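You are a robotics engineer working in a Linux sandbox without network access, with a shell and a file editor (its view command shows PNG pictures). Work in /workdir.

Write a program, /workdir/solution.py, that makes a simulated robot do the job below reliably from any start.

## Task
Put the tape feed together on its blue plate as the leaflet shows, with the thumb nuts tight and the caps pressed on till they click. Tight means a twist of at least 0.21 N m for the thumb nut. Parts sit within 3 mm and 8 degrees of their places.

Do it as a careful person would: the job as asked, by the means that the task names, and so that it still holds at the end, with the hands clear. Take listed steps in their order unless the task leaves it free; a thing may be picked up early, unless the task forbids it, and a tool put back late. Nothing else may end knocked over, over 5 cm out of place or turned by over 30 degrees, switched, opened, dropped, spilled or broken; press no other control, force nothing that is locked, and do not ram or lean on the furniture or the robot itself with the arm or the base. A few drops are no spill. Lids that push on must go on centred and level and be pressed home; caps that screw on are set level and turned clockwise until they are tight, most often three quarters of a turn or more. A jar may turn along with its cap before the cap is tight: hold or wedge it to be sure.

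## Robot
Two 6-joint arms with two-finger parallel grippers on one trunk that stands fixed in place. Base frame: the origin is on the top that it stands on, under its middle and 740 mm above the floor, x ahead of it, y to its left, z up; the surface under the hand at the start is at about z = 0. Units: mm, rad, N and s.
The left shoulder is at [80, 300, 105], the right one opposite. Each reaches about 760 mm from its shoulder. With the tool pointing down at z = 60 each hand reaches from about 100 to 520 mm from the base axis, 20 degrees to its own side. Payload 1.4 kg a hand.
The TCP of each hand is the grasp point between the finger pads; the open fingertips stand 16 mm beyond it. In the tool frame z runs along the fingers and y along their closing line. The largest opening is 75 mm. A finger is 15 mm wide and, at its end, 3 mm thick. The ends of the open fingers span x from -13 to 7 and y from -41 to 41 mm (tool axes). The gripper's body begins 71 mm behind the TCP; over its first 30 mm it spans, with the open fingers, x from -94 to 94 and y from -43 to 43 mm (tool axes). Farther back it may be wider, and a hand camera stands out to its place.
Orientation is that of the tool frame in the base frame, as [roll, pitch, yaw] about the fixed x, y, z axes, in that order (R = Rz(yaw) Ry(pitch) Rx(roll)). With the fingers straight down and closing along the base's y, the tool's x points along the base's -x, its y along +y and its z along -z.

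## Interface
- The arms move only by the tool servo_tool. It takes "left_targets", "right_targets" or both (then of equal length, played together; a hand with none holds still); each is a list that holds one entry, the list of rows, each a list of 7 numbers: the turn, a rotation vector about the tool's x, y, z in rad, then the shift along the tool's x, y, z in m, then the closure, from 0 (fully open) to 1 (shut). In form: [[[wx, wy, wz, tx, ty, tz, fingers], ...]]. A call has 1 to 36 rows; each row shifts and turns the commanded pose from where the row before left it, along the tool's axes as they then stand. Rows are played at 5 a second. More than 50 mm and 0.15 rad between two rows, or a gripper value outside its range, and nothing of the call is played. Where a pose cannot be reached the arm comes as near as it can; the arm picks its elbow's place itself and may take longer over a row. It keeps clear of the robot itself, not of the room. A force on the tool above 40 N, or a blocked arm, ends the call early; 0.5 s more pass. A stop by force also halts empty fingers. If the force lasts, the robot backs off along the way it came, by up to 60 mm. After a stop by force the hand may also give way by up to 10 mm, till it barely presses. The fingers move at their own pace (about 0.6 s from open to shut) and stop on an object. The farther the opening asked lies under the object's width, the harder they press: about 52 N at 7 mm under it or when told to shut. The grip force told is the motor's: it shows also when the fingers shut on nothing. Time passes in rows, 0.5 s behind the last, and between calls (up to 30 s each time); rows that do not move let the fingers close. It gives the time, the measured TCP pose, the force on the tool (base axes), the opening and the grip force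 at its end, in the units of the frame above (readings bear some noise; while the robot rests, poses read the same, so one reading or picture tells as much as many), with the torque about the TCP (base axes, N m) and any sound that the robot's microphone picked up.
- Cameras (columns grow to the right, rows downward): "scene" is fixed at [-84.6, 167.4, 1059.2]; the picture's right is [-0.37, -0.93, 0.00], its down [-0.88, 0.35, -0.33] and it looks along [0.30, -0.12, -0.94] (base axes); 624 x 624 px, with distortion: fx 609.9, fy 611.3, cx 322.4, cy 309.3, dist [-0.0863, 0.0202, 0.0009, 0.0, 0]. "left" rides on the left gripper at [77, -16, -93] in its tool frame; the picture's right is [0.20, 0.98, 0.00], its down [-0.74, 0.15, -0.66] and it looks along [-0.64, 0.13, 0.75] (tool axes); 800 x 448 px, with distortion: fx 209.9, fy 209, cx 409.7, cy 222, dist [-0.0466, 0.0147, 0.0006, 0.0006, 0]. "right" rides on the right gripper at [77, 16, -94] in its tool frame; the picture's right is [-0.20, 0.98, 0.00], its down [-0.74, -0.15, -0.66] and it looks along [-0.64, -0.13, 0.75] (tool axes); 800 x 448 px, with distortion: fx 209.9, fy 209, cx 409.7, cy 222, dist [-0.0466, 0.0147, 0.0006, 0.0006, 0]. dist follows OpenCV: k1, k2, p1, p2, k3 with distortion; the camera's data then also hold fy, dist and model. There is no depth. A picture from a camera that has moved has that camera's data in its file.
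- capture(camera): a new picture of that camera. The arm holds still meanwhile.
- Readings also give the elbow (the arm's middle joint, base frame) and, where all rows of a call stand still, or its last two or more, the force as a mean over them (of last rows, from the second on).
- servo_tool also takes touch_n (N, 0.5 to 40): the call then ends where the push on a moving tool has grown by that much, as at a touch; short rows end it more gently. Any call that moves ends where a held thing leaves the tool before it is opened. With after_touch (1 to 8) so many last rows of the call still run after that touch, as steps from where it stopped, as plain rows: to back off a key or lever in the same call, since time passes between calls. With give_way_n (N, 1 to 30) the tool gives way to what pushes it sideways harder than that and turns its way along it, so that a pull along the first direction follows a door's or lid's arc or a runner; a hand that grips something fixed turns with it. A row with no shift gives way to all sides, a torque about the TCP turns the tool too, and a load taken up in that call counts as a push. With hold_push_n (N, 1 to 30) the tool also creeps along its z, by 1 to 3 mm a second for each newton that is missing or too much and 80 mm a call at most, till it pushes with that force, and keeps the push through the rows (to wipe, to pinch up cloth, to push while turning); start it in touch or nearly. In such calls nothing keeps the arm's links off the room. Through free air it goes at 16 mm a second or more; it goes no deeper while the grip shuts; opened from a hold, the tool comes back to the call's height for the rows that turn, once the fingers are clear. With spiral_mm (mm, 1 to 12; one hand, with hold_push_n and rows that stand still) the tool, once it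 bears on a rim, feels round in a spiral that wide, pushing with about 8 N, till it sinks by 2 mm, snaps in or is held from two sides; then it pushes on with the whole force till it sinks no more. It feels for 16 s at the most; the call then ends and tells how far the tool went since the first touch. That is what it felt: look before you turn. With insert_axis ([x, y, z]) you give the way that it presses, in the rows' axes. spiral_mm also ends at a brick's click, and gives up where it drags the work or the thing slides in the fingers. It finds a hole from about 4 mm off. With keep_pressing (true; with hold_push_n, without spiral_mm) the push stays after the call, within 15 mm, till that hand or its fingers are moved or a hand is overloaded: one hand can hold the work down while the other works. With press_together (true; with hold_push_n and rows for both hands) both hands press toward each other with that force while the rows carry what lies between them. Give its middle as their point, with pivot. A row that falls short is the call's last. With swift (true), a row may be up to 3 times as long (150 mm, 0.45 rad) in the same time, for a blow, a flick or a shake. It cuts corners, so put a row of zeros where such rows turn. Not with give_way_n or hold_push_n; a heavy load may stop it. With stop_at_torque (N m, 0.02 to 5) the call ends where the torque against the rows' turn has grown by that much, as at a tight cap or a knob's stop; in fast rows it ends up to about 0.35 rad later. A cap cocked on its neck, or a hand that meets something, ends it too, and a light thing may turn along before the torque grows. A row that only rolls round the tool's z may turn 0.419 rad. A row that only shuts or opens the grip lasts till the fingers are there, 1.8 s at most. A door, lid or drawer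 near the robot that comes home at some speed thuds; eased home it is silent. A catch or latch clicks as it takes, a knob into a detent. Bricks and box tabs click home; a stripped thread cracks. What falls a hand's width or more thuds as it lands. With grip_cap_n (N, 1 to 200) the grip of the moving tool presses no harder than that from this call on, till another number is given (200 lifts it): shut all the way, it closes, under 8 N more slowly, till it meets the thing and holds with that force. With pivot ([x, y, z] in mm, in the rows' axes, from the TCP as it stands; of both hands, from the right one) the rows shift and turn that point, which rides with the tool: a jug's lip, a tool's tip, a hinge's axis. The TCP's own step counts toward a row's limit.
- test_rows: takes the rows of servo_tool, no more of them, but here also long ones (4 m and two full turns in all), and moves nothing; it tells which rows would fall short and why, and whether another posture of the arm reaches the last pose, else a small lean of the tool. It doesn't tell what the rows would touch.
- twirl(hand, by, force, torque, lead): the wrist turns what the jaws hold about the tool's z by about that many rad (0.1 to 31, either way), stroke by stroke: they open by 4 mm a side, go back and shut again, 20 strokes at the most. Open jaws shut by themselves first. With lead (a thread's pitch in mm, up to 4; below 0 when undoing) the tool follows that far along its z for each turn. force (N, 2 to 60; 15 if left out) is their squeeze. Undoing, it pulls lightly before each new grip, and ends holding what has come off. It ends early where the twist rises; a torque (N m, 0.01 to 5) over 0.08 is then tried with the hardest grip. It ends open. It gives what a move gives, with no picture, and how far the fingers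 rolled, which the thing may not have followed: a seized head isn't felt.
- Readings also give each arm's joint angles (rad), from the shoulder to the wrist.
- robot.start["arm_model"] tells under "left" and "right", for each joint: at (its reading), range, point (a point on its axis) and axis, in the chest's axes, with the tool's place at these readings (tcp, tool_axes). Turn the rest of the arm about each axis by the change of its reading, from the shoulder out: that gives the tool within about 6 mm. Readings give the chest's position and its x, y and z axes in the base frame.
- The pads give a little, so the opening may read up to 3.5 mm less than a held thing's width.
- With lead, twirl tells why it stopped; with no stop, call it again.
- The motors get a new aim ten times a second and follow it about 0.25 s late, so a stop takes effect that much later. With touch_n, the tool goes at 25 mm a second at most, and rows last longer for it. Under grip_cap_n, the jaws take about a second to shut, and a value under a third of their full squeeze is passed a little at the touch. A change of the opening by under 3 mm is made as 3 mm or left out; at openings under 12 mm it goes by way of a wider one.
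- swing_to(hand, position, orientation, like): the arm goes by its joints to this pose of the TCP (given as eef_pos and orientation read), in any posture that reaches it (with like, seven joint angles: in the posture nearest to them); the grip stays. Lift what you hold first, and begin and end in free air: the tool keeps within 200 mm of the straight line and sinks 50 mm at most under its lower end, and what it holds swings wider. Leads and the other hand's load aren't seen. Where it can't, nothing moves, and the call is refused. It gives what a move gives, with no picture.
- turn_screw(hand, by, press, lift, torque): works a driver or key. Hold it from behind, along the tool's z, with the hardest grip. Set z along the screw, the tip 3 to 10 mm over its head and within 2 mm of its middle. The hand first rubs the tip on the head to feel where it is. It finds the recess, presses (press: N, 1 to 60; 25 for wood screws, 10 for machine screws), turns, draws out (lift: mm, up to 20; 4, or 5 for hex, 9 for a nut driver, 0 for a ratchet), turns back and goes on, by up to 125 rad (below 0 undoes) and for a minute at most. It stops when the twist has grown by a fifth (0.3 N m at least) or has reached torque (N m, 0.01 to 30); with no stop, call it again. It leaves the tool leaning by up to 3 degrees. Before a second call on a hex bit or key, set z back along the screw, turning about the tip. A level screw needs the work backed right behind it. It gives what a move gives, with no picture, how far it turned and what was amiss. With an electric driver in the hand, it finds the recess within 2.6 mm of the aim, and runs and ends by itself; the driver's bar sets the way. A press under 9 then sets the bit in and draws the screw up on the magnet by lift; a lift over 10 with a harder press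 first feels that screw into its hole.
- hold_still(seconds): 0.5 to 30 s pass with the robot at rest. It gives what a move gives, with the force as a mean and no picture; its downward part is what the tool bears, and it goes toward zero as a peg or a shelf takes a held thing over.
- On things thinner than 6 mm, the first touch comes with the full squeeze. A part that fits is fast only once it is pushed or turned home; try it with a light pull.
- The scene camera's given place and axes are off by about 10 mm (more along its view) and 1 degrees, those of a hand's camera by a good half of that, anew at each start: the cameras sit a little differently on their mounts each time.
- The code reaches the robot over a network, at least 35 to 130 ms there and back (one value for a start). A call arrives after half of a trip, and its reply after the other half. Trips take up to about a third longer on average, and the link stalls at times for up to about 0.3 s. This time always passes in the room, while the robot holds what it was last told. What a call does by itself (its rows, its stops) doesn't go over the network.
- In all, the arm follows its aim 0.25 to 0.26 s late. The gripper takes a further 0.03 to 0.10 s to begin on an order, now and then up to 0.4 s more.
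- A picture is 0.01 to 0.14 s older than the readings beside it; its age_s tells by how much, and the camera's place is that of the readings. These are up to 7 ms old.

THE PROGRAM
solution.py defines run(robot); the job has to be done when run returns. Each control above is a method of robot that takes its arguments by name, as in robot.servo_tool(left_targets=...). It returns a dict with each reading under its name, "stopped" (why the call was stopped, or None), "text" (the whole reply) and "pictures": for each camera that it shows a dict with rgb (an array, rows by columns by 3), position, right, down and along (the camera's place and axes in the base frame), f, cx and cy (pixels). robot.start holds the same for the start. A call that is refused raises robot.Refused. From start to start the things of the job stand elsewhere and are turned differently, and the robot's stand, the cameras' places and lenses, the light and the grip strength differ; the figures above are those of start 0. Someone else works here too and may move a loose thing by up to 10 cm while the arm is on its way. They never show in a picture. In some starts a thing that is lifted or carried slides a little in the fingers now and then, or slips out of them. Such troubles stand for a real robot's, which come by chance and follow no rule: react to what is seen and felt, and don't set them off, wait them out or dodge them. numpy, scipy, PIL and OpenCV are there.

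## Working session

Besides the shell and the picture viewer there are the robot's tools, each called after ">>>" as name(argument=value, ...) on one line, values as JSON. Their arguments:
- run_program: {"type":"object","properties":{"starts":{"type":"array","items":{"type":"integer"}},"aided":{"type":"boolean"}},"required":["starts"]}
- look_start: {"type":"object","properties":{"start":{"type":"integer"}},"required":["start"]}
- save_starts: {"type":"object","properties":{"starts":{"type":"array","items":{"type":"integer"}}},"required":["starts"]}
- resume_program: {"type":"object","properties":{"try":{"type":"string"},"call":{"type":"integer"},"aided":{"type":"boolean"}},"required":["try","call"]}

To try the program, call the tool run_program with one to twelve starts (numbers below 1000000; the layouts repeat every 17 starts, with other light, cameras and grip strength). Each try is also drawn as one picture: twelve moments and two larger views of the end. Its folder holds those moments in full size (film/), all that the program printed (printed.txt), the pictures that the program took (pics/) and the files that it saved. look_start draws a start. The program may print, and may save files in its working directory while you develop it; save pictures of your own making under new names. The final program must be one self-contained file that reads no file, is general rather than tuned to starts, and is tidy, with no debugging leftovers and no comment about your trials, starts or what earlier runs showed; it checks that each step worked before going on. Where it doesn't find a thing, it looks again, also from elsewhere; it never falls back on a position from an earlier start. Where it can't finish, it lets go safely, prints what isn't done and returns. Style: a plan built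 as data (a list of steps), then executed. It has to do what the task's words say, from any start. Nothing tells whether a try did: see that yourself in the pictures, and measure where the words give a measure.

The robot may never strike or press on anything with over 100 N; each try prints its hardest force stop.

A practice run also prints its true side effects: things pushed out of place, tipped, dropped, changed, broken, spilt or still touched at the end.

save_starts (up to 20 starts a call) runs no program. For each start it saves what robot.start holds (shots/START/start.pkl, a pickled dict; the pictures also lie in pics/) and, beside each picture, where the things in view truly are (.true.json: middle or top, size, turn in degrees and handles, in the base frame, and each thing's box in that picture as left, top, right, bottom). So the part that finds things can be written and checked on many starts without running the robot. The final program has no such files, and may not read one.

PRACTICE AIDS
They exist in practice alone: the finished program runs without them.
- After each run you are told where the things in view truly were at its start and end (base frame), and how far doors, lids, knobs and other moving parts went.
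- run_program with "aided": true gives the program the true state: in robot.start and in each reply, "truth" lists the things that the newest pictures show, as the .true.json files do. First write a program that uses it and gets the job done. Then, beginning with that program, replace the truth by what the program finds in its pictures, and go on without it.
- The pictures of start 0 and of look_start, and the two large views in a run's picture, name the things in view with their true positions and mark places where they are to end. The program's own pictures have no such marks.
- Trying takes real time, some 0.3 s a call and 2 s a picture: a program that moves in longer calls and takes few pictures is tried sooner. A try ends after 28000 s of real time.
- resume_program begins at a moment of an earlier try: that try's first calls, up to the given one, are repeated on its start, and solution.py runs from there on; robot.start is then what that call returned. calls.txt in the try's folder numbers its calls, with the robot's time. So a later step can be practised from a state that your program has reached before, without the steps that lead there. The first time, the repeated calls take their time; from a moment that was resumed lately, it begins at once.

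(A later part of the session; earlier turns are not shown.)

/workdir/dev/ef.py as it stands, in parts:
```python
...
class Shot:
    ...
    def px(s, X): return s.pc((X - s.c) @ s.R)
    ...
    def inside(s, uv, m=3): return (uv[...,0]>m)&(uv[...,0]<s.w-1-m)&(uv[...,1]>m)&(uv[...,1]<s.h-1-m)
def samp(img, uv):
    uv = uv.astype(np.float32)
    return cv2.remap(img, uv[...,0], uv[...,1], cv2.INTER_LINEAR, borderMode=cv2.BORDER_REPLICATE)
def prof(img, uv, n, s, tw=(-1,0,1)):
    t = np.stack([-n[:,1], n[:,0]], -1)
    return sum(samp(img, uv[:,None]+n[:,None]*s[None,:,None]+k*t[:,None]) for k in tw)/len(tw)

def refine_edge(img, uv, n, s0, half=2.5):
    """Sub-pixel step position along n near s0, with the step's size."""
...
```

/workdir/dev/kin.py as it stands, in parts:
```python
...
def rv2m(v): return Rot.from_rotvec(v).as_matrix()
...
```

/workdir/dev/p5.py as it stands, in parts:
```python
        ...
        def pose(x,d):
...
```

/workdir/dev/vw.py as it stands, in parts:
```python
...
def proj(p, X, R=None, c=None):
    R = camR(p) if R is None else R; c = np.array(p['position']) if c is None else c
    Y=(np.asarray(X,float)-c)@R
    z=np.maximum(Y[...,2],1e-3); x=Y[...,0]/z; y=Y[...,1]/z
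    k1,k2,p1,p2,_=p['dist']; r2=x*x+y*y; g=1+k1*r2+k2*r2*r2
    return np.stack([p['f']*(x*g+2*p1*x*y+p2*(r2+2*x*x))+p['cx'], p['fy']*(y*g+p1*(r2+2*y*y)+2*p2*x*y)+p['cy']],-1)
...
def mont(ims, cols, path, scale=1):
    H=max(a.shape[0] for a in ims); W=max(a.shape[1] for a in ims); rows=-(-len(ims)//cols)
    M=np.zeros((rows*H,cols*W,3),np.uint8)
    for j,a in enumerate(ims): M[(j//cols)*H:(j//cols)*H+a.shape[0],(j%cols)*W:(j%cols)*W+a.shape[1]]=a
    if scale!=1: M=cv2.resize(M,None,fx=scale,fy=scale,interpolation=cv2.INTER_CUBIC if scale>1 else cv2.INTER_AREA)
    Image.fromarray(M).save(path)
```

>>> run_program(starts=[7], aided=true)

```text
start 7: the program ran to its end; ended at 274 s after 225 calls; force stops 0; side effects: none; picture: runs/007_start7/film.png
truly, at the start (base frame, mm): brake washer middle [199.0, 203.0, 4.0], turned 107.0 degrees; reel platter middle [197.0, 330.0, 12.0], turned 50.0 degrees; small tape reel middle [489.0, 149.0, 10.0], turned 84.0 degrees; keeper disc middle [433.0, 291.0, 8.0], turned 88.0 degrees; roller bush middle [241.0, 118.0, 5.0], turned -8.0 degrees; roller bush middle [292.0, -246.0, 5.0], turned -106.0 degrees; drive roller middle [215.0, 36.0, 11.0], turned -90.0 degrees; pinch roller middle [252.0, -89.0, 11.0], turned 134.0 degrees; roller bridge middle [423.0, -203.0, 5.0], turned -37.0 degrees; guide roller middle [480.0, -23.0, 12.0], turned -84.0 degrees; guide roller middle [440.0, -360.0, 12.0], turned 154.0 degrees; tape guide middle [145.0, -158.0, 20.0], turned -13.0 degrees; thumb nut middle [340.0, 344.0, 8.0], turned 110.0 degrees; thumb nut middle [174.0, -79.0, 8.0], turned -3.0 degrees; thumb nut middle [143.0, 46.0, 8.0], turned -131.0 degrees; post cap middle [358.0,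 -220.0, 8.0], turned 111.0 degrees
truly, at the end (base frame, mm): brake washer middle [199.0, 203.0, 4.0], turned 107.0 degrees; reel platter middle [197.0, 330.0, 12.0], turned 50.0 degrees; small tape reel middle [489.0, 149.0, 10.0], turned 84.0 degrees; keeper disc middle [433.0, 291.0, 8.0], turned 88.0 degrees; roller bush middle [241.0, 118.0, 5.0], turned -8.0 degrees; roller bush middle [292.0, -246.0, 5.0], turned -106.0 degrees; drive roller middle [215.0, 36.0, 11.0], turned -90.0 degrees; pinch roller middle [252.0, -89.0, 11.0], turned 134.0 degrees; roller bridge middle [423.0, -203.0, 5.0], turned -37.0 degrees; guide roller middle [480.0, -23.0, 12.0], turned -84.0 degrees; guide roller middle [440.0, -360.0, 12.0], turned 154.0 degrees; tape guide middle [145.0, -158.0, 20.0], turned -13.0 degrees; thumb nut middle [340.0, 344.0, 8.0], turned 110.0 degrees; thumb nut middle [174.0, -79.0, 8.0], turned -3.0 degrees; thumb nut middle [143.0, 46.0, 8.0], turned -131.0 degrees; post cap middle [358.0, -220.0, 8.0], turned 111.0 degrees
RESYNC
RESYNC
RESYNC
```

```bash
cd /workdir; python3 -c "
import sys; sys.path.insert(0,'dev')
from vw import *
s,l=pickle.load(open('runs/007_start7/log.pkl','rb'))
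print([(i,e[0][:9]) for i,e in enumerate(l) if e[0]!='plate'])
g=lambda a:(255*(a/255.)**0.6).astype(np.uint8)
ims=[g(a[3]['pictures'][a[1]]['rgb'][::-1,::-1][40:400,200:620]) for a in l[:6]]
mont(ims,3,'v/a.png',1.3)
"
```

```text
[(0, 'grip'), (1, 'grip'), (2, 'grip'), (3, 'grip'), (4, 'grip'), (5, 'grip'), (18, 'roller bu'), (19, 'roller bu'), (20, 'roller bu'), (21, 'roller bu'), (22, 'pinch rol'), (23, 'pinch rol'), (24, 'pinch rol'), (25, 'pinch rol'), (26, 'roller br'), (27, 'roller br'), (28, 'roller br'), (29, 'roller br'), (30, 'guide rol'), (31, 'guide rol'), (32, 'guide rol'), (33, 'guide rol'), (34, 'guide rol'), (35, 'guide rol'), (36, 'guide rol'), (37, 'tape guid'), (38, 'tape guid'), (39, 'tape guid'), (40, 'tape guid'), (41, 'thumb nut'), (42, 'thumb nut'), (43, 'thumb nut'), (44, 'thumb nut'), (45, 'post cap'), (46, 'post cap'), (47, 'post cap'), (48, 'post cap'), (61, 'brake was'), (62, 'brake was'), (63, 'brake was'), (64, 'brake was'), (65, 'reel plat'), (66, 'reel plat'), (67, 'reel plat'), (68, 'reel plat'), (69, 'small tap'), (70, 'small tap'), (71, 'small tap'), (72, 'keeper di'), (73, 'keeper di'), (74, 'keeper di'), (75, 'keeper di'), (76, 'roller bu'), (77, 'roller bu'), (78, 'roller bu'), (79, 'roller bu'), (80, 'drive rol'), (81, 'drive rol'), (82, 'drive rol'), (83, 'drive rol'), (84, 'thumb nut'), (85, 'thumb nut'), (86, 'thumb nut'), (87, 'thumb nut'), (88, 'thumb nut'), (89, 'thumb nut'), (90, 'thumb nut'), (91, 'thumb nut')]
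```

View /workdir/v/a.png

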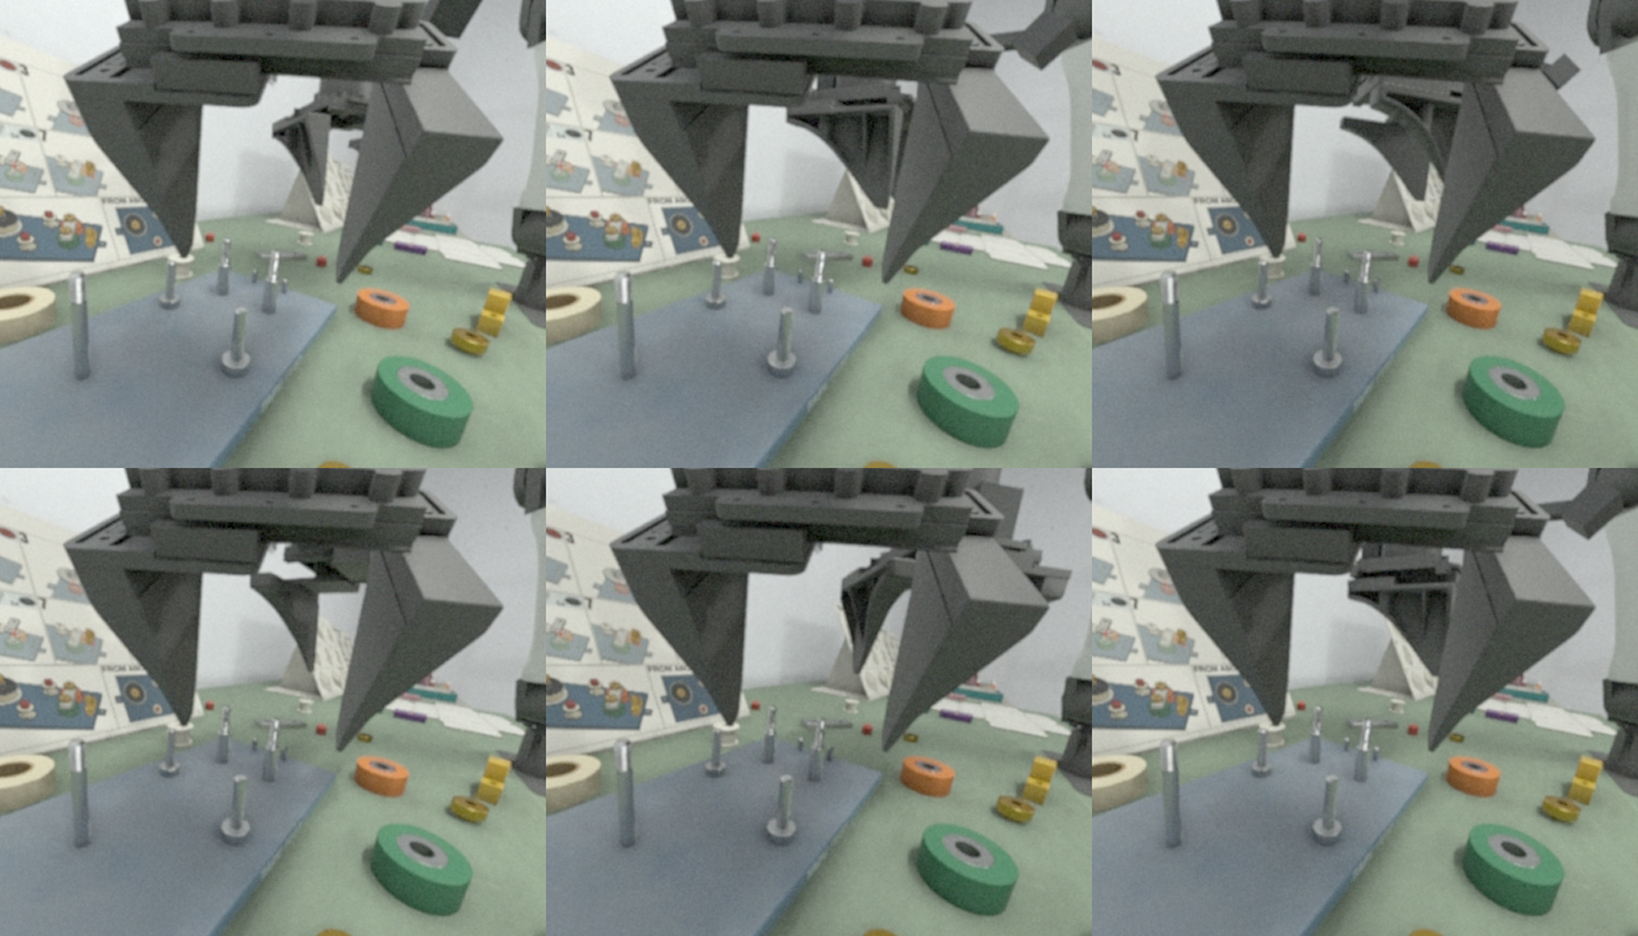

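```bash
cd /workdir; python3 -c "
import sys; sys.path.insert(0,'dev')
from vw import *
s,l=pickle.load(open('runs/007_start7/log.pkl','rb'))
ims=[]
for i in (19,21,23,25,27,29,34,36,37,38,39,40,42,44,46,48,62,64,66,68,70,73,75,83):
    e=l[i]; p=e[3]['pictures'][e[1]]
    T=[t for t in s['truth'] if t['name']==e[0]]
    t=min(T,key=lambda t:np.linalg.norm(np.array(t['centre'])-e[2][e[1]+'_eef_pos']))
    u=proj(p,t['centre']); r=max(t['size'])*0.8+25
    if i in (21,25,29,36,40,44,48,64,68,75,83): r*=1.3
    M=np.array([[-150/r,0,150+u[0]*150/r],[0,-150/r,150+u[1]*150/r]])
    ims.append(cv2.warpAffine(p['rgb'],M,(300,300),flags=cv2.INTER_CUBIC))
mont(ims,6,'v/a.png')
"
```

```text
(no output)
```

View /workdir/v/a.png

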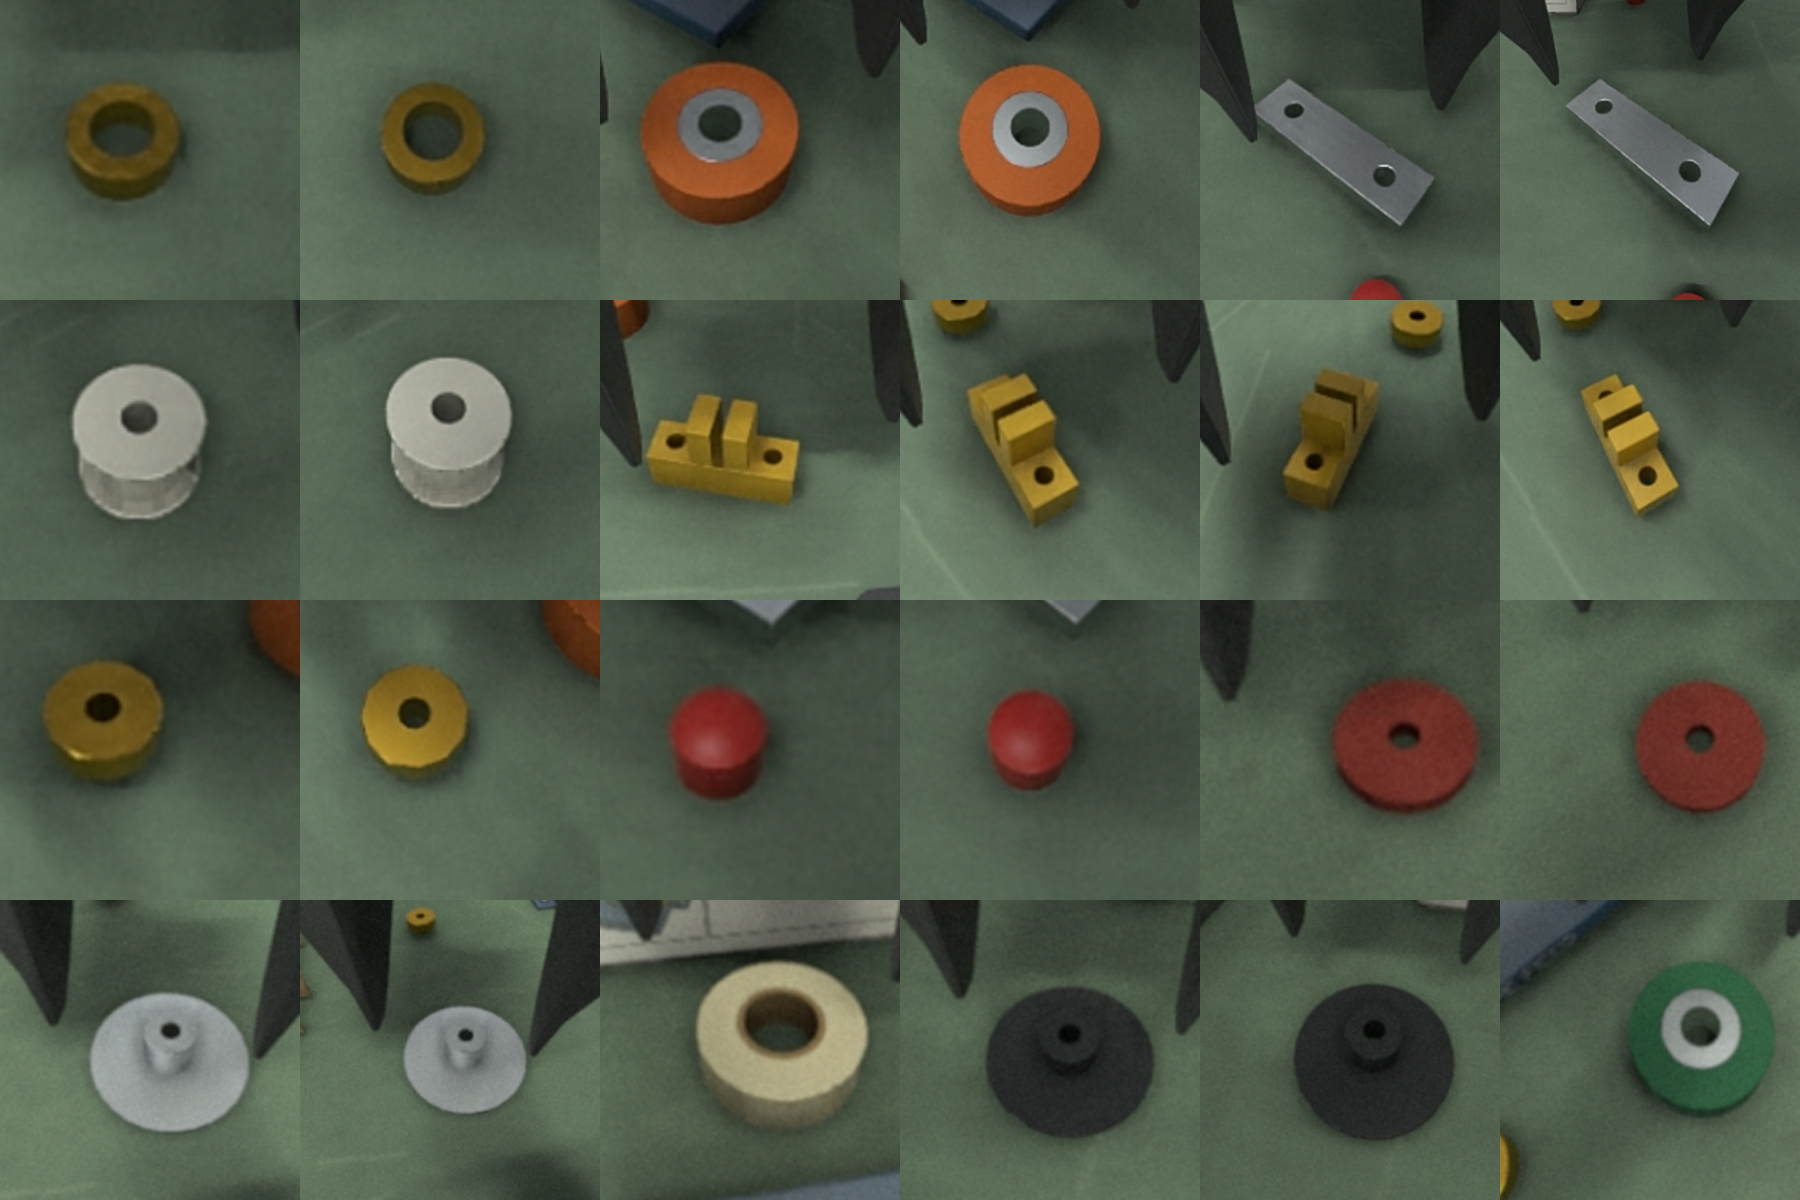

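```bash
cd /workdir
cat > dev/p9.py <<'EOF'
import sys; sys.path.insert(0,'dev')
from ef import *
import pickle
np.set_printoptions(linewidth=220, suppress=True, precision=2)
for st in (0,3,7):
  s,l=pickle.load(open(f'runs/005_start{st}/log.pkl','rb'))
  for side in ('right','left'):
    E=[e for e in l if e[1]==side and e[2][side+'_opening']>74]
    im0=E[0][3]['pictures'][side]['rgb'].astype(np.float32)
    rows=np.arange(235,300,2.)
    g=im0.mean(2); pts=[]
    for r in rows:
        d=g[int(r)]<80; x=np.where(d[1:]!=d[:-1])[0]; x=x[(x>150)&(x<680)]
        if len(x)==4: pts+= [(x[0]+.5,r,-1),(x[3]+.5,r,1)]
    pts=np.array(pts); n=np.c_[pts[:,2]*0.82,np.full(len(pts),-0.57)]
    out=[]
    for gam in (1,1.5,2.2):
        X=[];Y=[]
        for e in E:
            im=e[3]['pictures'][side]['rgb'].astype(np.float32)
            s0,a,b=refine_edge(255*(im/255)**gam,pts[:,:2],n,np.zeros(len(pts)),3)
            _,a,b=refine_edge(im,pts[:,:2],n,np.zeros(len(pts)),3)
            lr=np.log(b.mean(1)/a.mean(1)); ok=(lr>0.5)&(np.abs(s0)<1.5)
            X.append(np.where(ok,lr,np.nan));Y.append(np.where(ok,s0,np.nan))
        X=np.array(X);Y=np.array(Y); X-=np.nanmean(X,0);Y-=np.nanmean(Y,0); m=np.isfinite(X)&(np.abs(Y)<0.6)
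        out.append((np.sum(X[m]*Y[m])/np.sum(X[m]**2), np.std(Y[m])))
    print(st,side,np.array(out).ravel())
EOF
python3 dev/p9.py 2>&1 | grep -v -i warn
```

```text
0 right [-0.03  0.18 -0.    0.19  0.04  0.2 ]
0 left [-0.04  0.15 -0.    0.17  0.02  0.18]
3 right [-0.09  0.16 -0.04  0.16  0.02  0.17]
3 left [-0.18  0.2  -0.08  0.19  0.02  0.21]
7 right [0.05 0.18 0.1  0.18 0.13 0.19]
7 left [-0.12  0.18 -0.02  0.19  0.07  0.24]
```

```bash
cd /workdir; cat > dev/p10.py <<'EOF'
import sys; sys.path.insert(0,'dev')
from ef import *
import pickle, json
from PIL import Image, ImageDraw
np.set_printoptions(linewidth=220, suppress=True, precision=2)
def table(S):
    u,v=np.meshgrid(np.arange(100,560.,8),np.arange(-450,350.,8)); X=np.stack([u,v,u*0],-1)
    uv=S.px(X); ok=S.inside(uv)&(((X-S.c)@S.R)[...,2]>20)
    L=np.log(samp(cv2.GaussianBlur(S.img,(0,0),1),uv)[ok]+3); g=L[:,1]-(L[:,0]+L[:,2])/2
    m=g>np.percentile(g,80)-0.08
    return np.median(L[m],0)
im=Image.new('RGB',(1700,850),'white'); dr=ImageDraw.Draw(im)
col={'brake washer':'brown','reel platter':'gray','small tape reel':'tan','keeper disc':'black','roller bush':'olive','drive roller':'green','pinch roller':'orange','roller bridge':'cyan','guide roller':'magenta','tape guide':'yellow','thumb nut':'gold','post cap':'red','table':'lightgreen','plate':'blue'}
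ring={'brake washer':(12,8),'reel platter':(28,3),'small tape reel':(22,19),'keeper disc':(25,3),'roller bush':(9.5,10),'drive roller':(20,22),'pinch roller':(20,22),'roller bridge':(7,10),'guide roller':(10,24),'tape guide':(5,30),'thumb nut':(9,15),'post cap':(5,16)}
D={k:[] for k in col}; tabs=[]
for st in range(17):
    s=pickle.load(open(f'shots/{st}/start.pkl','rb'))
    for cam in ('scene','left','right'):
        S=Shot(s['pictures'][cam]); t0=table(S); tabs.append(np.exp(t0))
        L=np.log(cv2.GaussianBlur(S.img,(0,0),0.7)+3)-t0
        for t in json.load(open(f'shots/{st}/pics/000_{cam}.true.json'))['things']:
            b=t['box']; c=np.array(t['centre']); r,z=ring[t['name']]
            a=np.arange(0,6.28,0.4); h=t['size'][2]; rr=max(t['size'][:2])/2
            if t['name'] not in('roller bridge','tape guide'):
                Q=np.vstack([np.c_[c[0]+rr*np.cos(a),c[1]+rr*np.sin(a),a*0+zz] for zz in (0,z)]); q=S.px(Q)
                if np.abs((q.max(0)-q.min(0))/[b[2]-b[0],b[3]-b[1]]-1).max()>0.25: continue
                off=np.array([b[0]+b[2],b[1]+b[3]])/2-0.5-(q.max(0)+q.min(0))/2
            else: off=np.array([b[0]+b[2],b[1]+b[3]])/2-0.5-S.px(c)
            uv=S.px(np.c_[c[0]+r*np.cos(a),c[1]+r*np.sin(a),a*0+z])+off
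            if not S.inside(uv).all(): continue
            D[t['name']].append(np.median(samp(L,uv[None])[0],0))
            uv=S.px(np.c_[c[0]+(rr+7)*np.cos(a),c[1]+(rr+7)*np.sin(a),a*0])+off
            D['table'].append(np.median(samp(L,uv[None])[0],0))
        if cam=='scene':
            u,v=np.meshgrid(np.arange(100,560.,4),np.arange(-400,300.,4)); X=np.stack([u,v,u*0+10],-1)
            P=samp(cv2.GaussianBlur(L,(0,0),2),S.px(X)); m=cv2.erode((P[...,2]-P[...,1]>0.25).astype(np.uint8),np.ones((7,7)))>0
            D['plate']+=list(P[m][::150])
for k,v in D.items():
    v=np.array(v); f=np.c_[v[:,0]-v[:,1],v[:,2]-v[:,1],v.max(1)]
    print('%-16s'%k,len(v),*[np.percentile(f[:,j],[3,50,97]) for j in range(3)])
    for a,b,l in f:
        for x,y in ((300+a*300,200-b*250),(1100+a*300,500-l*280)): dr.ellipse([x-2,y-2,x+2,y+2],fill=col[k])
dr.line([300,0,300,850],fill='gray');dr.line([0,200,850,200],fill='gray');dr.line([1100,0,1100,850],fill='gray');dr.line([850,500,1700,500],fill='gray')
im.save('v/a.png'); tabs=np.array(tabs); print(np.percentile(tabs,[0,50,100],axis=0), np.percentile(np.log(tabs[:,[0,2]]/tabs[:,[1]]),[0,50,100],axis=0))
EOF
python3 dev/p10.py
```

```text
Traceback (most recent call last):
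  File "/workdir/dev/p10.py", line 22, in <module>
    b=t['box']; c=np.array(t['centre']); r,z=ring[t['name']]
      ~^^^^^^^
KeyError: 'box'
```

View /workdir/v/a.png

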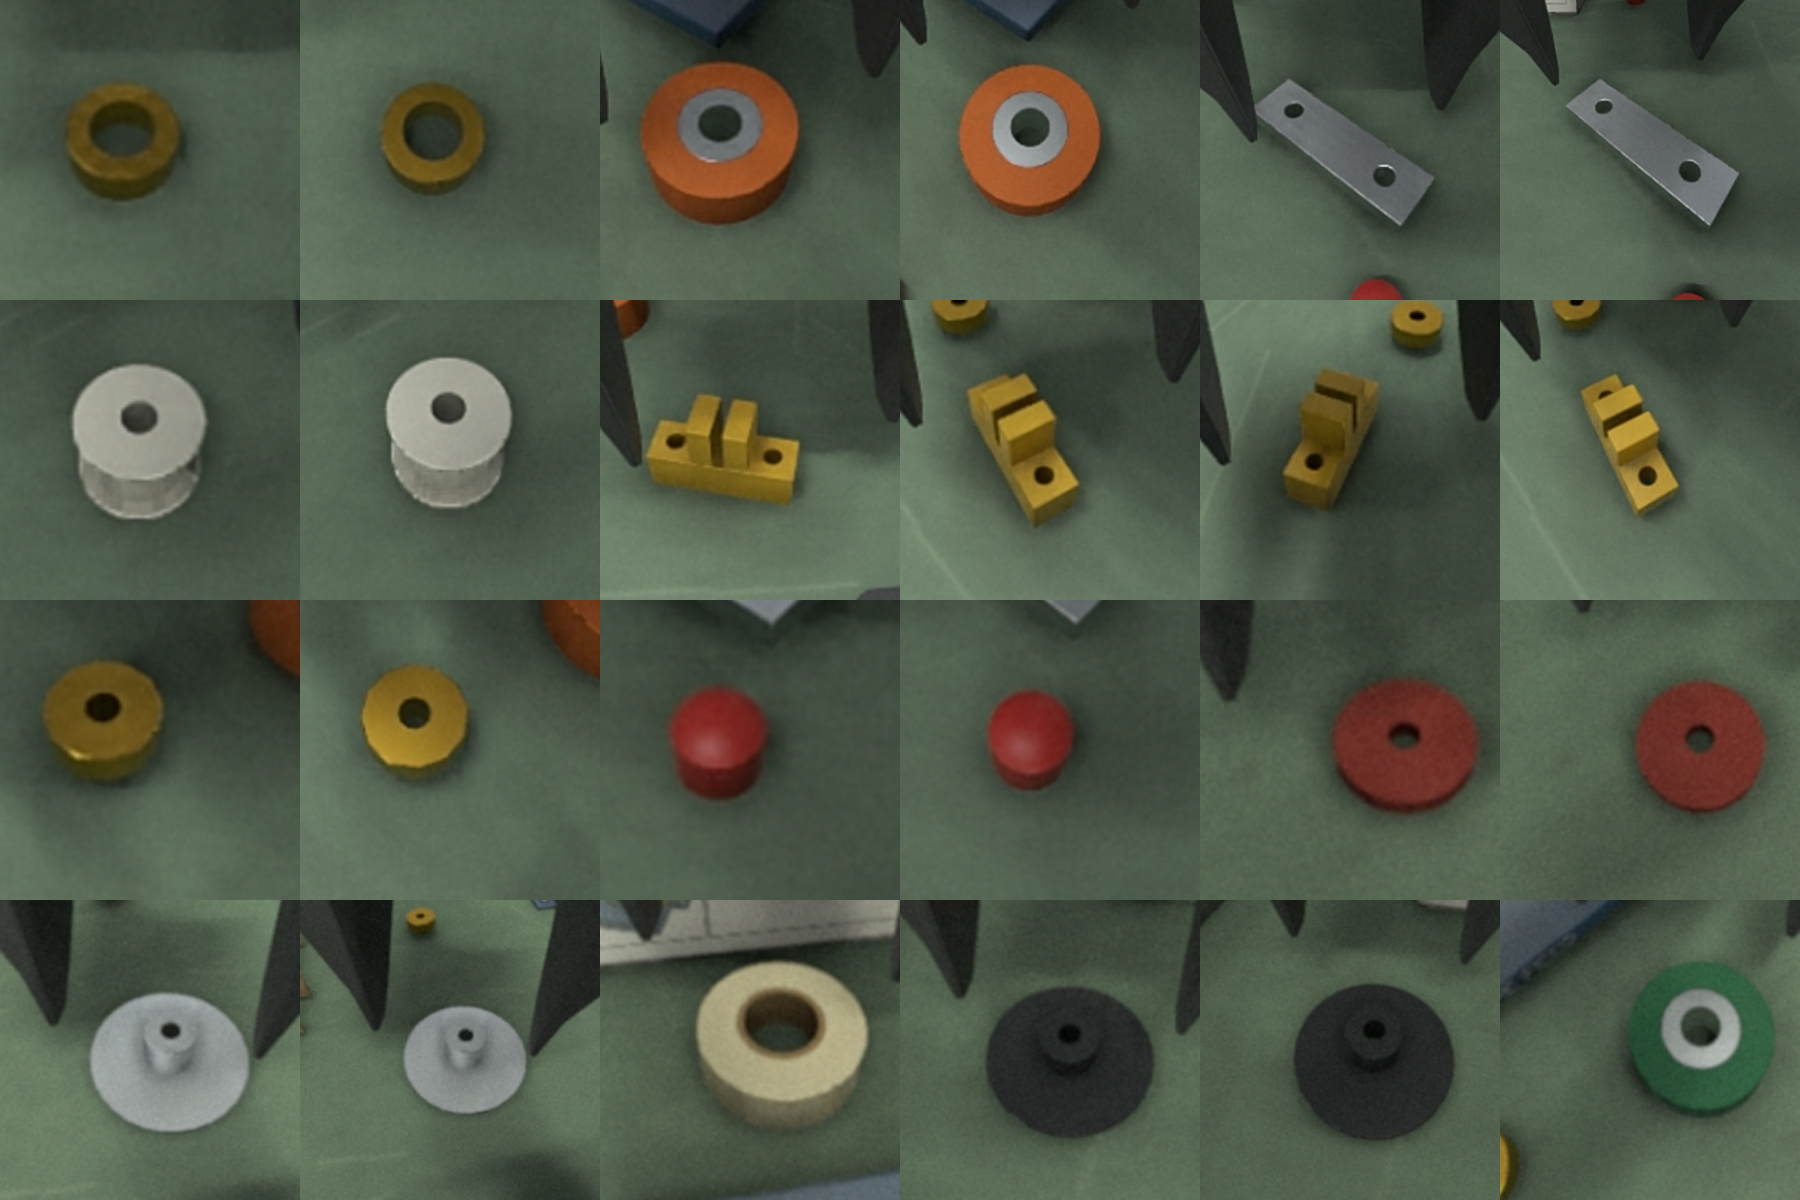

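```bash
cd /workdir; sed -i "s/            b=t\['box'\]; c=/            if 'box' not in t: continue\n            b=t['box']; c=/" dev/p10.py; python3 dev/p10.py
```

```text
brake washer     19 [0.9  0.94 0.99] [0.03 0.05 0.06] [0.17 0.36 0.42]
reel platter     17 [0.11 0.12 0.13] [0.17 0.2  0.22] [0.43 0.67 1.04]
small tape reel  35 [0.16 0.19 0.2 ] [-0.03 -0.01  0.03] [0.55 0.73 0.8 ]
keeper disc      30 [0.1  0.12 0.14] [0.19 0.2  0.22] [-0.72 -0.6  -0.44]
roller bush      51 [0.24 0.3  0.37] [-0.77 -0.51 -0.36] [-0.06  0.29  0.6 ]
drive roller     24 [-0.53 -0.48 -0.41] [-0.19 -0.17 -0.14] [-0.26 -0.13 -0.04]
pinch roller     28 [0.64 0.76 0.81] [-0.57 -0.51 -0.3 ] [0.18 0.6  0.73]
roller bridge    28 [0.11 0.12 0.13] [0.18 0.21 0.22] [0.16 0.61 0.8 ]
guide roller     57 [0.13 0.15 0.16] [0.1  0.11 0.13] [0.45 0.77 0.87]
tape guide       20 [0.19 0.35 0.4 ] [-1.18 -0.84 -0.13] [-0.22  0.47  0.69]
thumb nut        67 [0.22 0.36 0.38] [-0.88 -0.75 -0.55] [0.12 0.51 0.88]
post cap         29 [0.95 1.1  1.25] [0.04 0.08 0.12] [0.26 0.43 0.59]
table            405 [-0.04  0.01  0.07] [-0.11 -0.    0.02] [-0.28 -0.07  0.08]
plate            142 [0.02 0.04 0.05] [0.26 0.28 0.3 ] [0.03 0.29 0.34]
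[[ 80.07  89.91  70.6 ]
 [ 96.16 107.95  90.02]
 [148.66 168.9  141.98]] [[-0.22 -0.28]
 [-0.11 -0.21]
 [ 0.01 -0.1 ]]
```

```bash
cd /workdir; mkdir -p src; cat > src/a_geometry.py <<'EOF'
"""Puts the tape feed together on its blue plate, in the order of the leaflet.

Lengths are in mm and angles in rad. Things are found by fitting their outlines to the pictures.
The plate, whose shape is known, serves to work out where each hand truly is.
"""
import itertools
from dataclasses import dataclass, field

import cv2
import numpy as np

UP = np.array([0.0, 0.0, 1.0])


# ---------------------------------------------------------------- poses and shapes

def turn(vector):
    """Rotation matrix of a rotation vector."""
    return cv2.Rodrigues(np.asarray(vector, float))[0]


def turn_vector(R):
    """Rotation vector of a rotation matrix."""
    axis = np.array([R[2, 1] - R[1, 2], R[0, 2] - R[2, 0], R[1, 0] - R[0, 1]]) / 2
    sine, cosine = np.linalg.norm(axis), (np.trace(R) - 1) / 2
    if cosine < -0.99:
        return cv2.Rodrigues(R)[0].ravel()
    return axis * (np.arctan2(sine, cosine) / sine if sine > 1e-9 else 1.0)


def turn_onto(a, b):
    """The shortest rotation that takes the unit vector a to the unit vector b."""
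    axis = np.cross(a, b)
    sine = np.linalg.norm(axis)
    return turn(axis / sine * np.arctan2(sine, a @ b)) if sine > 1e-9 else np.eye(3)


def wrap(angle, period=2 * np.pi):
    return (angle + period / 2) % period - period / 2


def unit(v):
    return v / np.maximum(np.linalg.norm(v, axis=-1, keepdims=True), 1e-9)


def flat_gap(a, b):
    """Distance between two points as seen from above."""
    return float(np.hypot(a[0] - b[0], a[1] - b[1]))


class Pose:
    """A rigid placing: a @ b chains two of them, and pose(points) maps points."""

    def __init__(self, p=(0, 0, 0), R=None):
        self.p = np.array(p, float)
        self.R = np.eye(3) if R is None else R

    @staticmethod
    def upright(p, yaw=0.0):
        return Pose(p, turn(UP * yaw))

    def __call__(self, points):
        return np.asarray(points, float) @ self.R.T + self.p

    def __matmul__(self, other):
        return Pose(self(other.p), self.R @ other.R)

    @property
    def inverse(self):
        return Pose(-self.p @ self.R, self.R.T)

    @property
    def yaw(self):
        return float(np.arctan2(-self.R[0, 1], self.R[1, 1]))

    @property
    def tilt(self):
        return float(np.arccos(np.clip(self.R[2, 2], -1, 1)))

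    def shifted(self, by):
        return Pose(self.p + by, self.R)

    def nudged(self, twist):
        """Shifted by twist[:3] and turned by twist[3:] about its own origin, in the outer axes."""
        return Pose(self.p + twist[:3], turn(twist[3:]) @ self.R)

    def twist_to(self, other):
        return np.r_[other.p - self.p, turn_vector(other.R @ self.R.T)]


def segment(a, b, step):
    """Points and tangents along a straight edge."""
    a, b = np.array(a, float), np.array(b, float)
    count = max(1, int(np.linalg.norm(b - a) / step))
    points = a + (b - a) * ((np.arange(count) + 0.5) / count)[:, None]
    return points, np.tile(unit(b - a), (count, 1))


def circle(x, y, z, r, step):
    """Points and tangents round a level circle."""
    count = max(10, int(2 * np.pi * r / step))
    angle = np.arange(count) * 2 * np.pi / count
    c, s = np.cos(angle), np.sin(angle)
    return np.c_[x + r * c, y + r * s, np.full(count, z)], np.c_[-s, c, np.zeros(count)]


@dataclass(frozen=True)
class Drum:
    """An upright cylinder."""
    r: float
    z0: float
    z1: float
    x: float = 0.0
    y: float = 0.0

    def distance(self, points):
        radial = np.hypot(points[:, 0] - self.x, points[:, 1] - self.y) - self.r
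        axial = np.maximum(self.z0 - points[:, 2], points[:, 2] - self.z1)
        return np.hypot(np.maximum(radial, 0), np.maximum(axial, 0)) + np.minimum(np.maximum(radial, axial), 0)

    def cuts(self, eye, points, swell):
        """Which of the lines from the eye to the points pass through it."""
        o, d = eye[:2] - (self.x, self.y), points - eye + 1e-9
        a, b = (d[:, :2] ** 2).sum(1), d[:, :2] @ o
        square = b * b - a * (o @ o - (self.r + swell) ** 2)
        root = np.sqrt(np.maximum(square, 0))
        ends = (np.array([[self.z0 - swell], [self.z1 + swell]]) - eye[2]) / d[:, 2]
        enter = np.maximum(np.maximum((-b - root) / a, ends.min(0)), 0)
        leave = np.minimum(np.minimum((root - b) / a, ends.max(0)), 1)
        return (square > 0) & (enter < leave)

    def edges(self, eye, step):
        found = [circle(self.x, self.y, z, self.r, step) for z in (self.z0, self.z1)]
        away = flat_gap(eye, (self.x, self.y))
        if away > self.r and self.z1 - self.z0 > 5:
            for sign in (-1, 1):
                angle = np.arctan2(eye[1] - self.y, eye[0] - self.x) + sign * np.arccos(self.r / away)
                x, y = self.x + self.r * np.cos(angle), self.y + self.r * np.sin(angle)
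                found.append(segment((x, y, self.z0), (x, y, self.z1), step * 1.5))
        return found


class Prism:
    """A convex solid between two level rectangles, each given as (x0, x1, y0, y1, z)."""

    def __init__(self, one, other):
        self.corners = np.array([[(x0, y0, z), (x1, y0, z), (x1, y1, z), (x0, y1, z)]
                                 for x0, x1, y0, y1, z in (one, other)], float)
        a, b = self.corners
        normals = np.vstack([np.cross(np.roll(a, -1, 0) - a, b - a), UP, UP])
        anchors = np.vstack([a, a[0], b[0]])
        inward = ((self.corners.mean((0, 1)) - anchors) * normals).sum(1) > 0
        self.normals = unit(np.where(inward[:, None], -normals, normals))
        self.offsets = (self.normals * anchors).sum(1)

    def distance(self, points):
        return (points @ self.normals.T - self.offsets).max(1)

    def cuts(self, eye, points, swell):
        """Which of the lines from the eye to the points pass through it."""
        rate = (points - eye) @ self.normals.T + 1e-9
        meet = (self.offsets + swell - self.normals @ eye) / rate
        return np.where(rate < 0, meet, 0).max(1) < np.minimum(np.where(rate > 0, meet, 1).min(1), 1)

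    def edges(self, eye, step):
        a, b = self.corners
        return [segment(p, q, step) for i in range(4)
                for p, q in ((a[i - 1], a[i]), (b[i - 1], b[i]), (a[i], b[i]))]


def block(x0, x1, y0, y1, z0, z1):
    return Prism((x0, x1, y0, y1, z0), (x0, x1, y0, y1, z1))


@dataclass(eq=False)
class Shape:
    """Solids in their own frame, the colour they show and the circles (x, y, z, r) drawn on them."""
    solids: list
    hue: str = 'black'
    marks: list = field(default_factory=list)

    def distance(self, points):
        return np.min([solid.distance(points) for solid in self.solids], axis=0)

    def cuts(self, eye, points, swell):
        return np.any([solid.cuts(eye, points, swell) for solid in self.solids], axis=0)

    def edges(self, eye, step):
        found = [edge for solid in self.solids for edge in solid.edges(eye, step)]
        found += [circle(*mark, step) for mark in self.marks]
        return np.vstack([edge[0] for edge in found]), np.vstack([edge[1] for edge in found])


@dataclass(eq=False)
class Body:
    """A shape that stands somewhere."""
    shape: Shape
    pose: Pose

    def distance(self, points):
        return self.shape.distance(self.pose.inverse(points))

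    def cuts(self, eye, points, swell):
        back = self.pose.inverse
        return self.shape.cuts(back(eye), back(points), swell)


EOF
cat > dev/fing2.py <<'EOF'
# joint fit of the finger outline and per-start camera mounts
import sys; sys.path.insert(0,'dev')
from ef import *
from kin import rpy
import pickle
from scipy.optimize import least_squares
np.set_printoptions(linewidth=220, suppress=True, precision=2)
V=[]; G=[]
for st in (0,3,7):
  s,l=pickle.load(open(f'runs/005_start{st}/log.pkl','rb'))
  for side in ('right','left'):
    E=[e for e in l if e[1]==side]
    for e in E[:5]+E[6:12:2]: V.append((len(G),side,e[2][side+'_opening'],Shot(e[3]['pictures'][side])))
    G.append((st,side))
for st in range(17):
    if st in (0,3,7): continue
    s=pickle.load(open(f'shots/{st}/start.pkl','rb'))
    for side in ('right','left'): V.append((len(G),side,s[side+'_opening'],Shot(s['pictures'][side]))); G.append((st,side))
for g,side,op,S in V: S.lin=None; S.img=None
def mount(side,m):
    sg=1 if side=='right' else -1
    R=Rot.from_matrix(np.array([[-0.2031*sg,0.9792,0],[-0.739,-0.153*sg,-0.656],[-0.6423,-0.1336*sg,0.7548]]).T).as_matrix()
    return rv2m(m[3:])@R, np.array([77.4,16*sg,-93.6])+m[:3]
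# outer: x, t@16, (t,z) kink, (t,z) top ; inner: (x,y) at z=16, 0,-10,-20,-32
g0=np.array([6.5,2.5,5,0,25,-54, -8,0,-19,0,-27,0.3,-37,0.6,-51,1., 0])
def outline(g):
    o=np.array([[g[0],g[1],16],[g[0],g[2],g[3]],[g[0],g[4],g[5]],[g[0],g[4],g[5]-6]])
    i=np.array([[g[0],g[16],16],[g[6],g[7],16],[g[8],g[9],0],[g[10],g[11],-10],[g[12],g[13],-20],[g[14],g[15],-32]])
    X=[];T=[];O=[]
    for P,sg in ((o,1),(i,-1)):
        for k in range(len(P)-1):
            n=(8,26,3)[k] if sg>0 else (6,7,5,5,5)[k]
            t=(np.arange(n)+.5)/n; X.append(P[k]+(P[k+1]-P[k])*t[:,None]); T.append(np.tile((P[k+1]-P[k])/np.linalg.norm(P[k+1]-P[k]),(n,1))); O.append(np.tile([0,sg,0.],(n,1)))
    return np.vstack(X),np.vstack(T),np.vstack(O)
def pts(g,op):
    X,T,O=outline(g); X=X+[0,op/2,0]; m=np.array([1,-1,1])
    return np.vstack([X,X*m]),np.vstack([T,T*m]),np.vstack([O,O*m])
M=np.zeros((len(G),6)); g=g0.copy()
for reach in (22,12,6,3,2,2):
    obs=[]
    for gi,side,op,S in V:
        S.R,S.c=mount(side,M[gi]); X,T,O=pts(g,op); uv,n,sc=normals(S,X,T,O)
        im=S.rgb.astype(np.float32); s=np.arange(-reach-2,reach+2.1,0.5)
        P=np.log(prof(im.max(2),uv,n,s)+5); d=(P[:,8:]+P[:,7:-1]-P[:,:-8]-P[:,1:-7])/2; d=d*(P[:,:-8]<np.log(90)); s0=s[4:-4][d.argmax(1)]
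        ok=d.max(1)>0.35
        if reach<=3: s0,_,_=refine_edge(255*(im/255)**1.6,uv,n,s0)
        vis=(O[:,1]*X[:,1]>0)|((X[:,1]-S.c[1])*np.sign(X[:,1])>3)
        obs.append((ok&vis,n,uv+n*s0[:,None]))
    def res(x):
        g=x[:17]; M=x[17:].reshape(-1,6); r=[]
        for (gi,side,op,S),(ok,n,tg) in zip(V,obs):
            S.R,S.c=mount(side,M[gi]); r.append((((tg-S.px(pts(g,op)[0]))*n).sum(1))[ok]/max(0.4,reach/4))
        return np.r_[np.concatenate(r)]
    x=np.r_[g,M.ravel()]; sig=np.r_[[3]*17 if reach<12 else [0.1]*17,np.tile([3.5]*3+[0.006]*3,len(G))]; x0=np.r_[g0,M.ravel()*0]
    idx=np.concatenate([np.full(o[0].sum(),v[0]) for v,o in zip(V,obs)])
    for it in range(4):
        r=res(x); J=np.zeros((len(r),len(x)))
        for j in range(17): e=x.copy(); e[j]+=0.01; J[:,j]=(res(e)-r)/0.01
        for j in range(6):
            h=0.01 if j<3 else 1e-4; e=x.copy(); e[17+j::6]+=h; J[np.arange(len(r)),17+idx*6+j]=(res(e)-r)/h
        w=1/(1+r*r); x=x-np.linalg.solve(J.T@(J*w[:,None])+np.diag(1/sig**2),J.T@(w*r)+(x-x0)/sig**2)
    g=x[:17]; M=x[17:].reshape(-1,6); print(reach,len(r),np.median(np.abs(r))*max(0.4,reach/4),g)
print(np.c_[M[:6,:3],np.degrees(M[:6,3:])]); print(M.mean(0),M[:,:3].std(0),np.degrees(M[:,3:].std(0)),np.abs(M[:,:3]).max(0))
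from vw import mont
ims=[]
for k in (0,3,8,60):
    gi,side,op,S=V[k]; S.R,S.c=mount(side,M[gi]); im=cv2.resize(S.rgb,None,fx=2,fy=2,interpolation=cv2.INTER_CUBIC)
    for u in S.px(pts(g,op)[0]): cv2.circle(im,(int(round(u[0]*2+.5)),int(round(u[1]*2+.5))),1,(255,0,0),-1)
    ims.append(im[340:800,380:1280][::-1,::-1])
mont(ims,2,'v/a.png')
EOF
time python3 dev/fing2.py
```

```text
22 9050 0.7786587495398268 [  6.36   2.58   5.    -0.04  24.76 -53.93  -7.97   0.13 -18.98   0.07 -26.99   0.36 -36.95   0.84 -50.95   1.26  -0.02]
12 9368 0.5433603840759988 [  6.28   2.77   4.82  -0.21  24.78 -53.82  -7.95   0.13 -19.     0.02 -27.01   0.35 -36.91   1.05 -50.88   1.59  -0.12]
6 9308 0.2776445935289731 [  6.61   2.48   6.43  -8.72  24.67 -54.22  -6.7    0.66 -18.72   0.27 -27.54   0.9  -35.82   1.41 -45.98   2.22   0.38]
3 9249 0.12332474285159578 [  6.64   2.52   7.4  -11.24  25.05 -53.99  -4.9    0.19 -18.81   0.16 -27.93   0.86 -36.63   1.37 -47.5    2.16   0.39]
2 9129 0.09558322704096488 [  6.67   2.55   7.53 -11.67  25.1  -53.94  -4.57   0.12 -18.79   0.15 -27.92   0.85 -36.77   1.39 -47.64   2.16   0.43]
2 9081 0.09239078242561792 [  6.67   2.56   7.54 -11.68  25.11 -53.95  -4.49   0.11 -18.79   0.16 -27.91   0.85 -36.76   1.39 -47.66   2.17   0.43]
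[[ 1.13 -2.35  6.35 -0.63 -0.25  0.3 ]
 [ 0.58  7.07  6.08 -0.01  0.17  0.38]
 [ 1.38  1.15 -4.17 -0.47 -0.17 -0.32]
 [-4.21 -1.13 -1.85  0.46  0.03  0.35]
 [ 4.44  0.18 -0.73  0.64 -0.04  0.44]
 [ 4.93  5.39 -2.83 -0.52  0.5   0.27]]
[-0.26  1.32  1.98 -0.   -0.    0.  ] [4.56 2.78 4.7 ] [0.37 0.25 0.28] [ 9.92  7.07 10.9 ]
real	0m35.113s
user	0m33.139s
sys	0m1.334s
```

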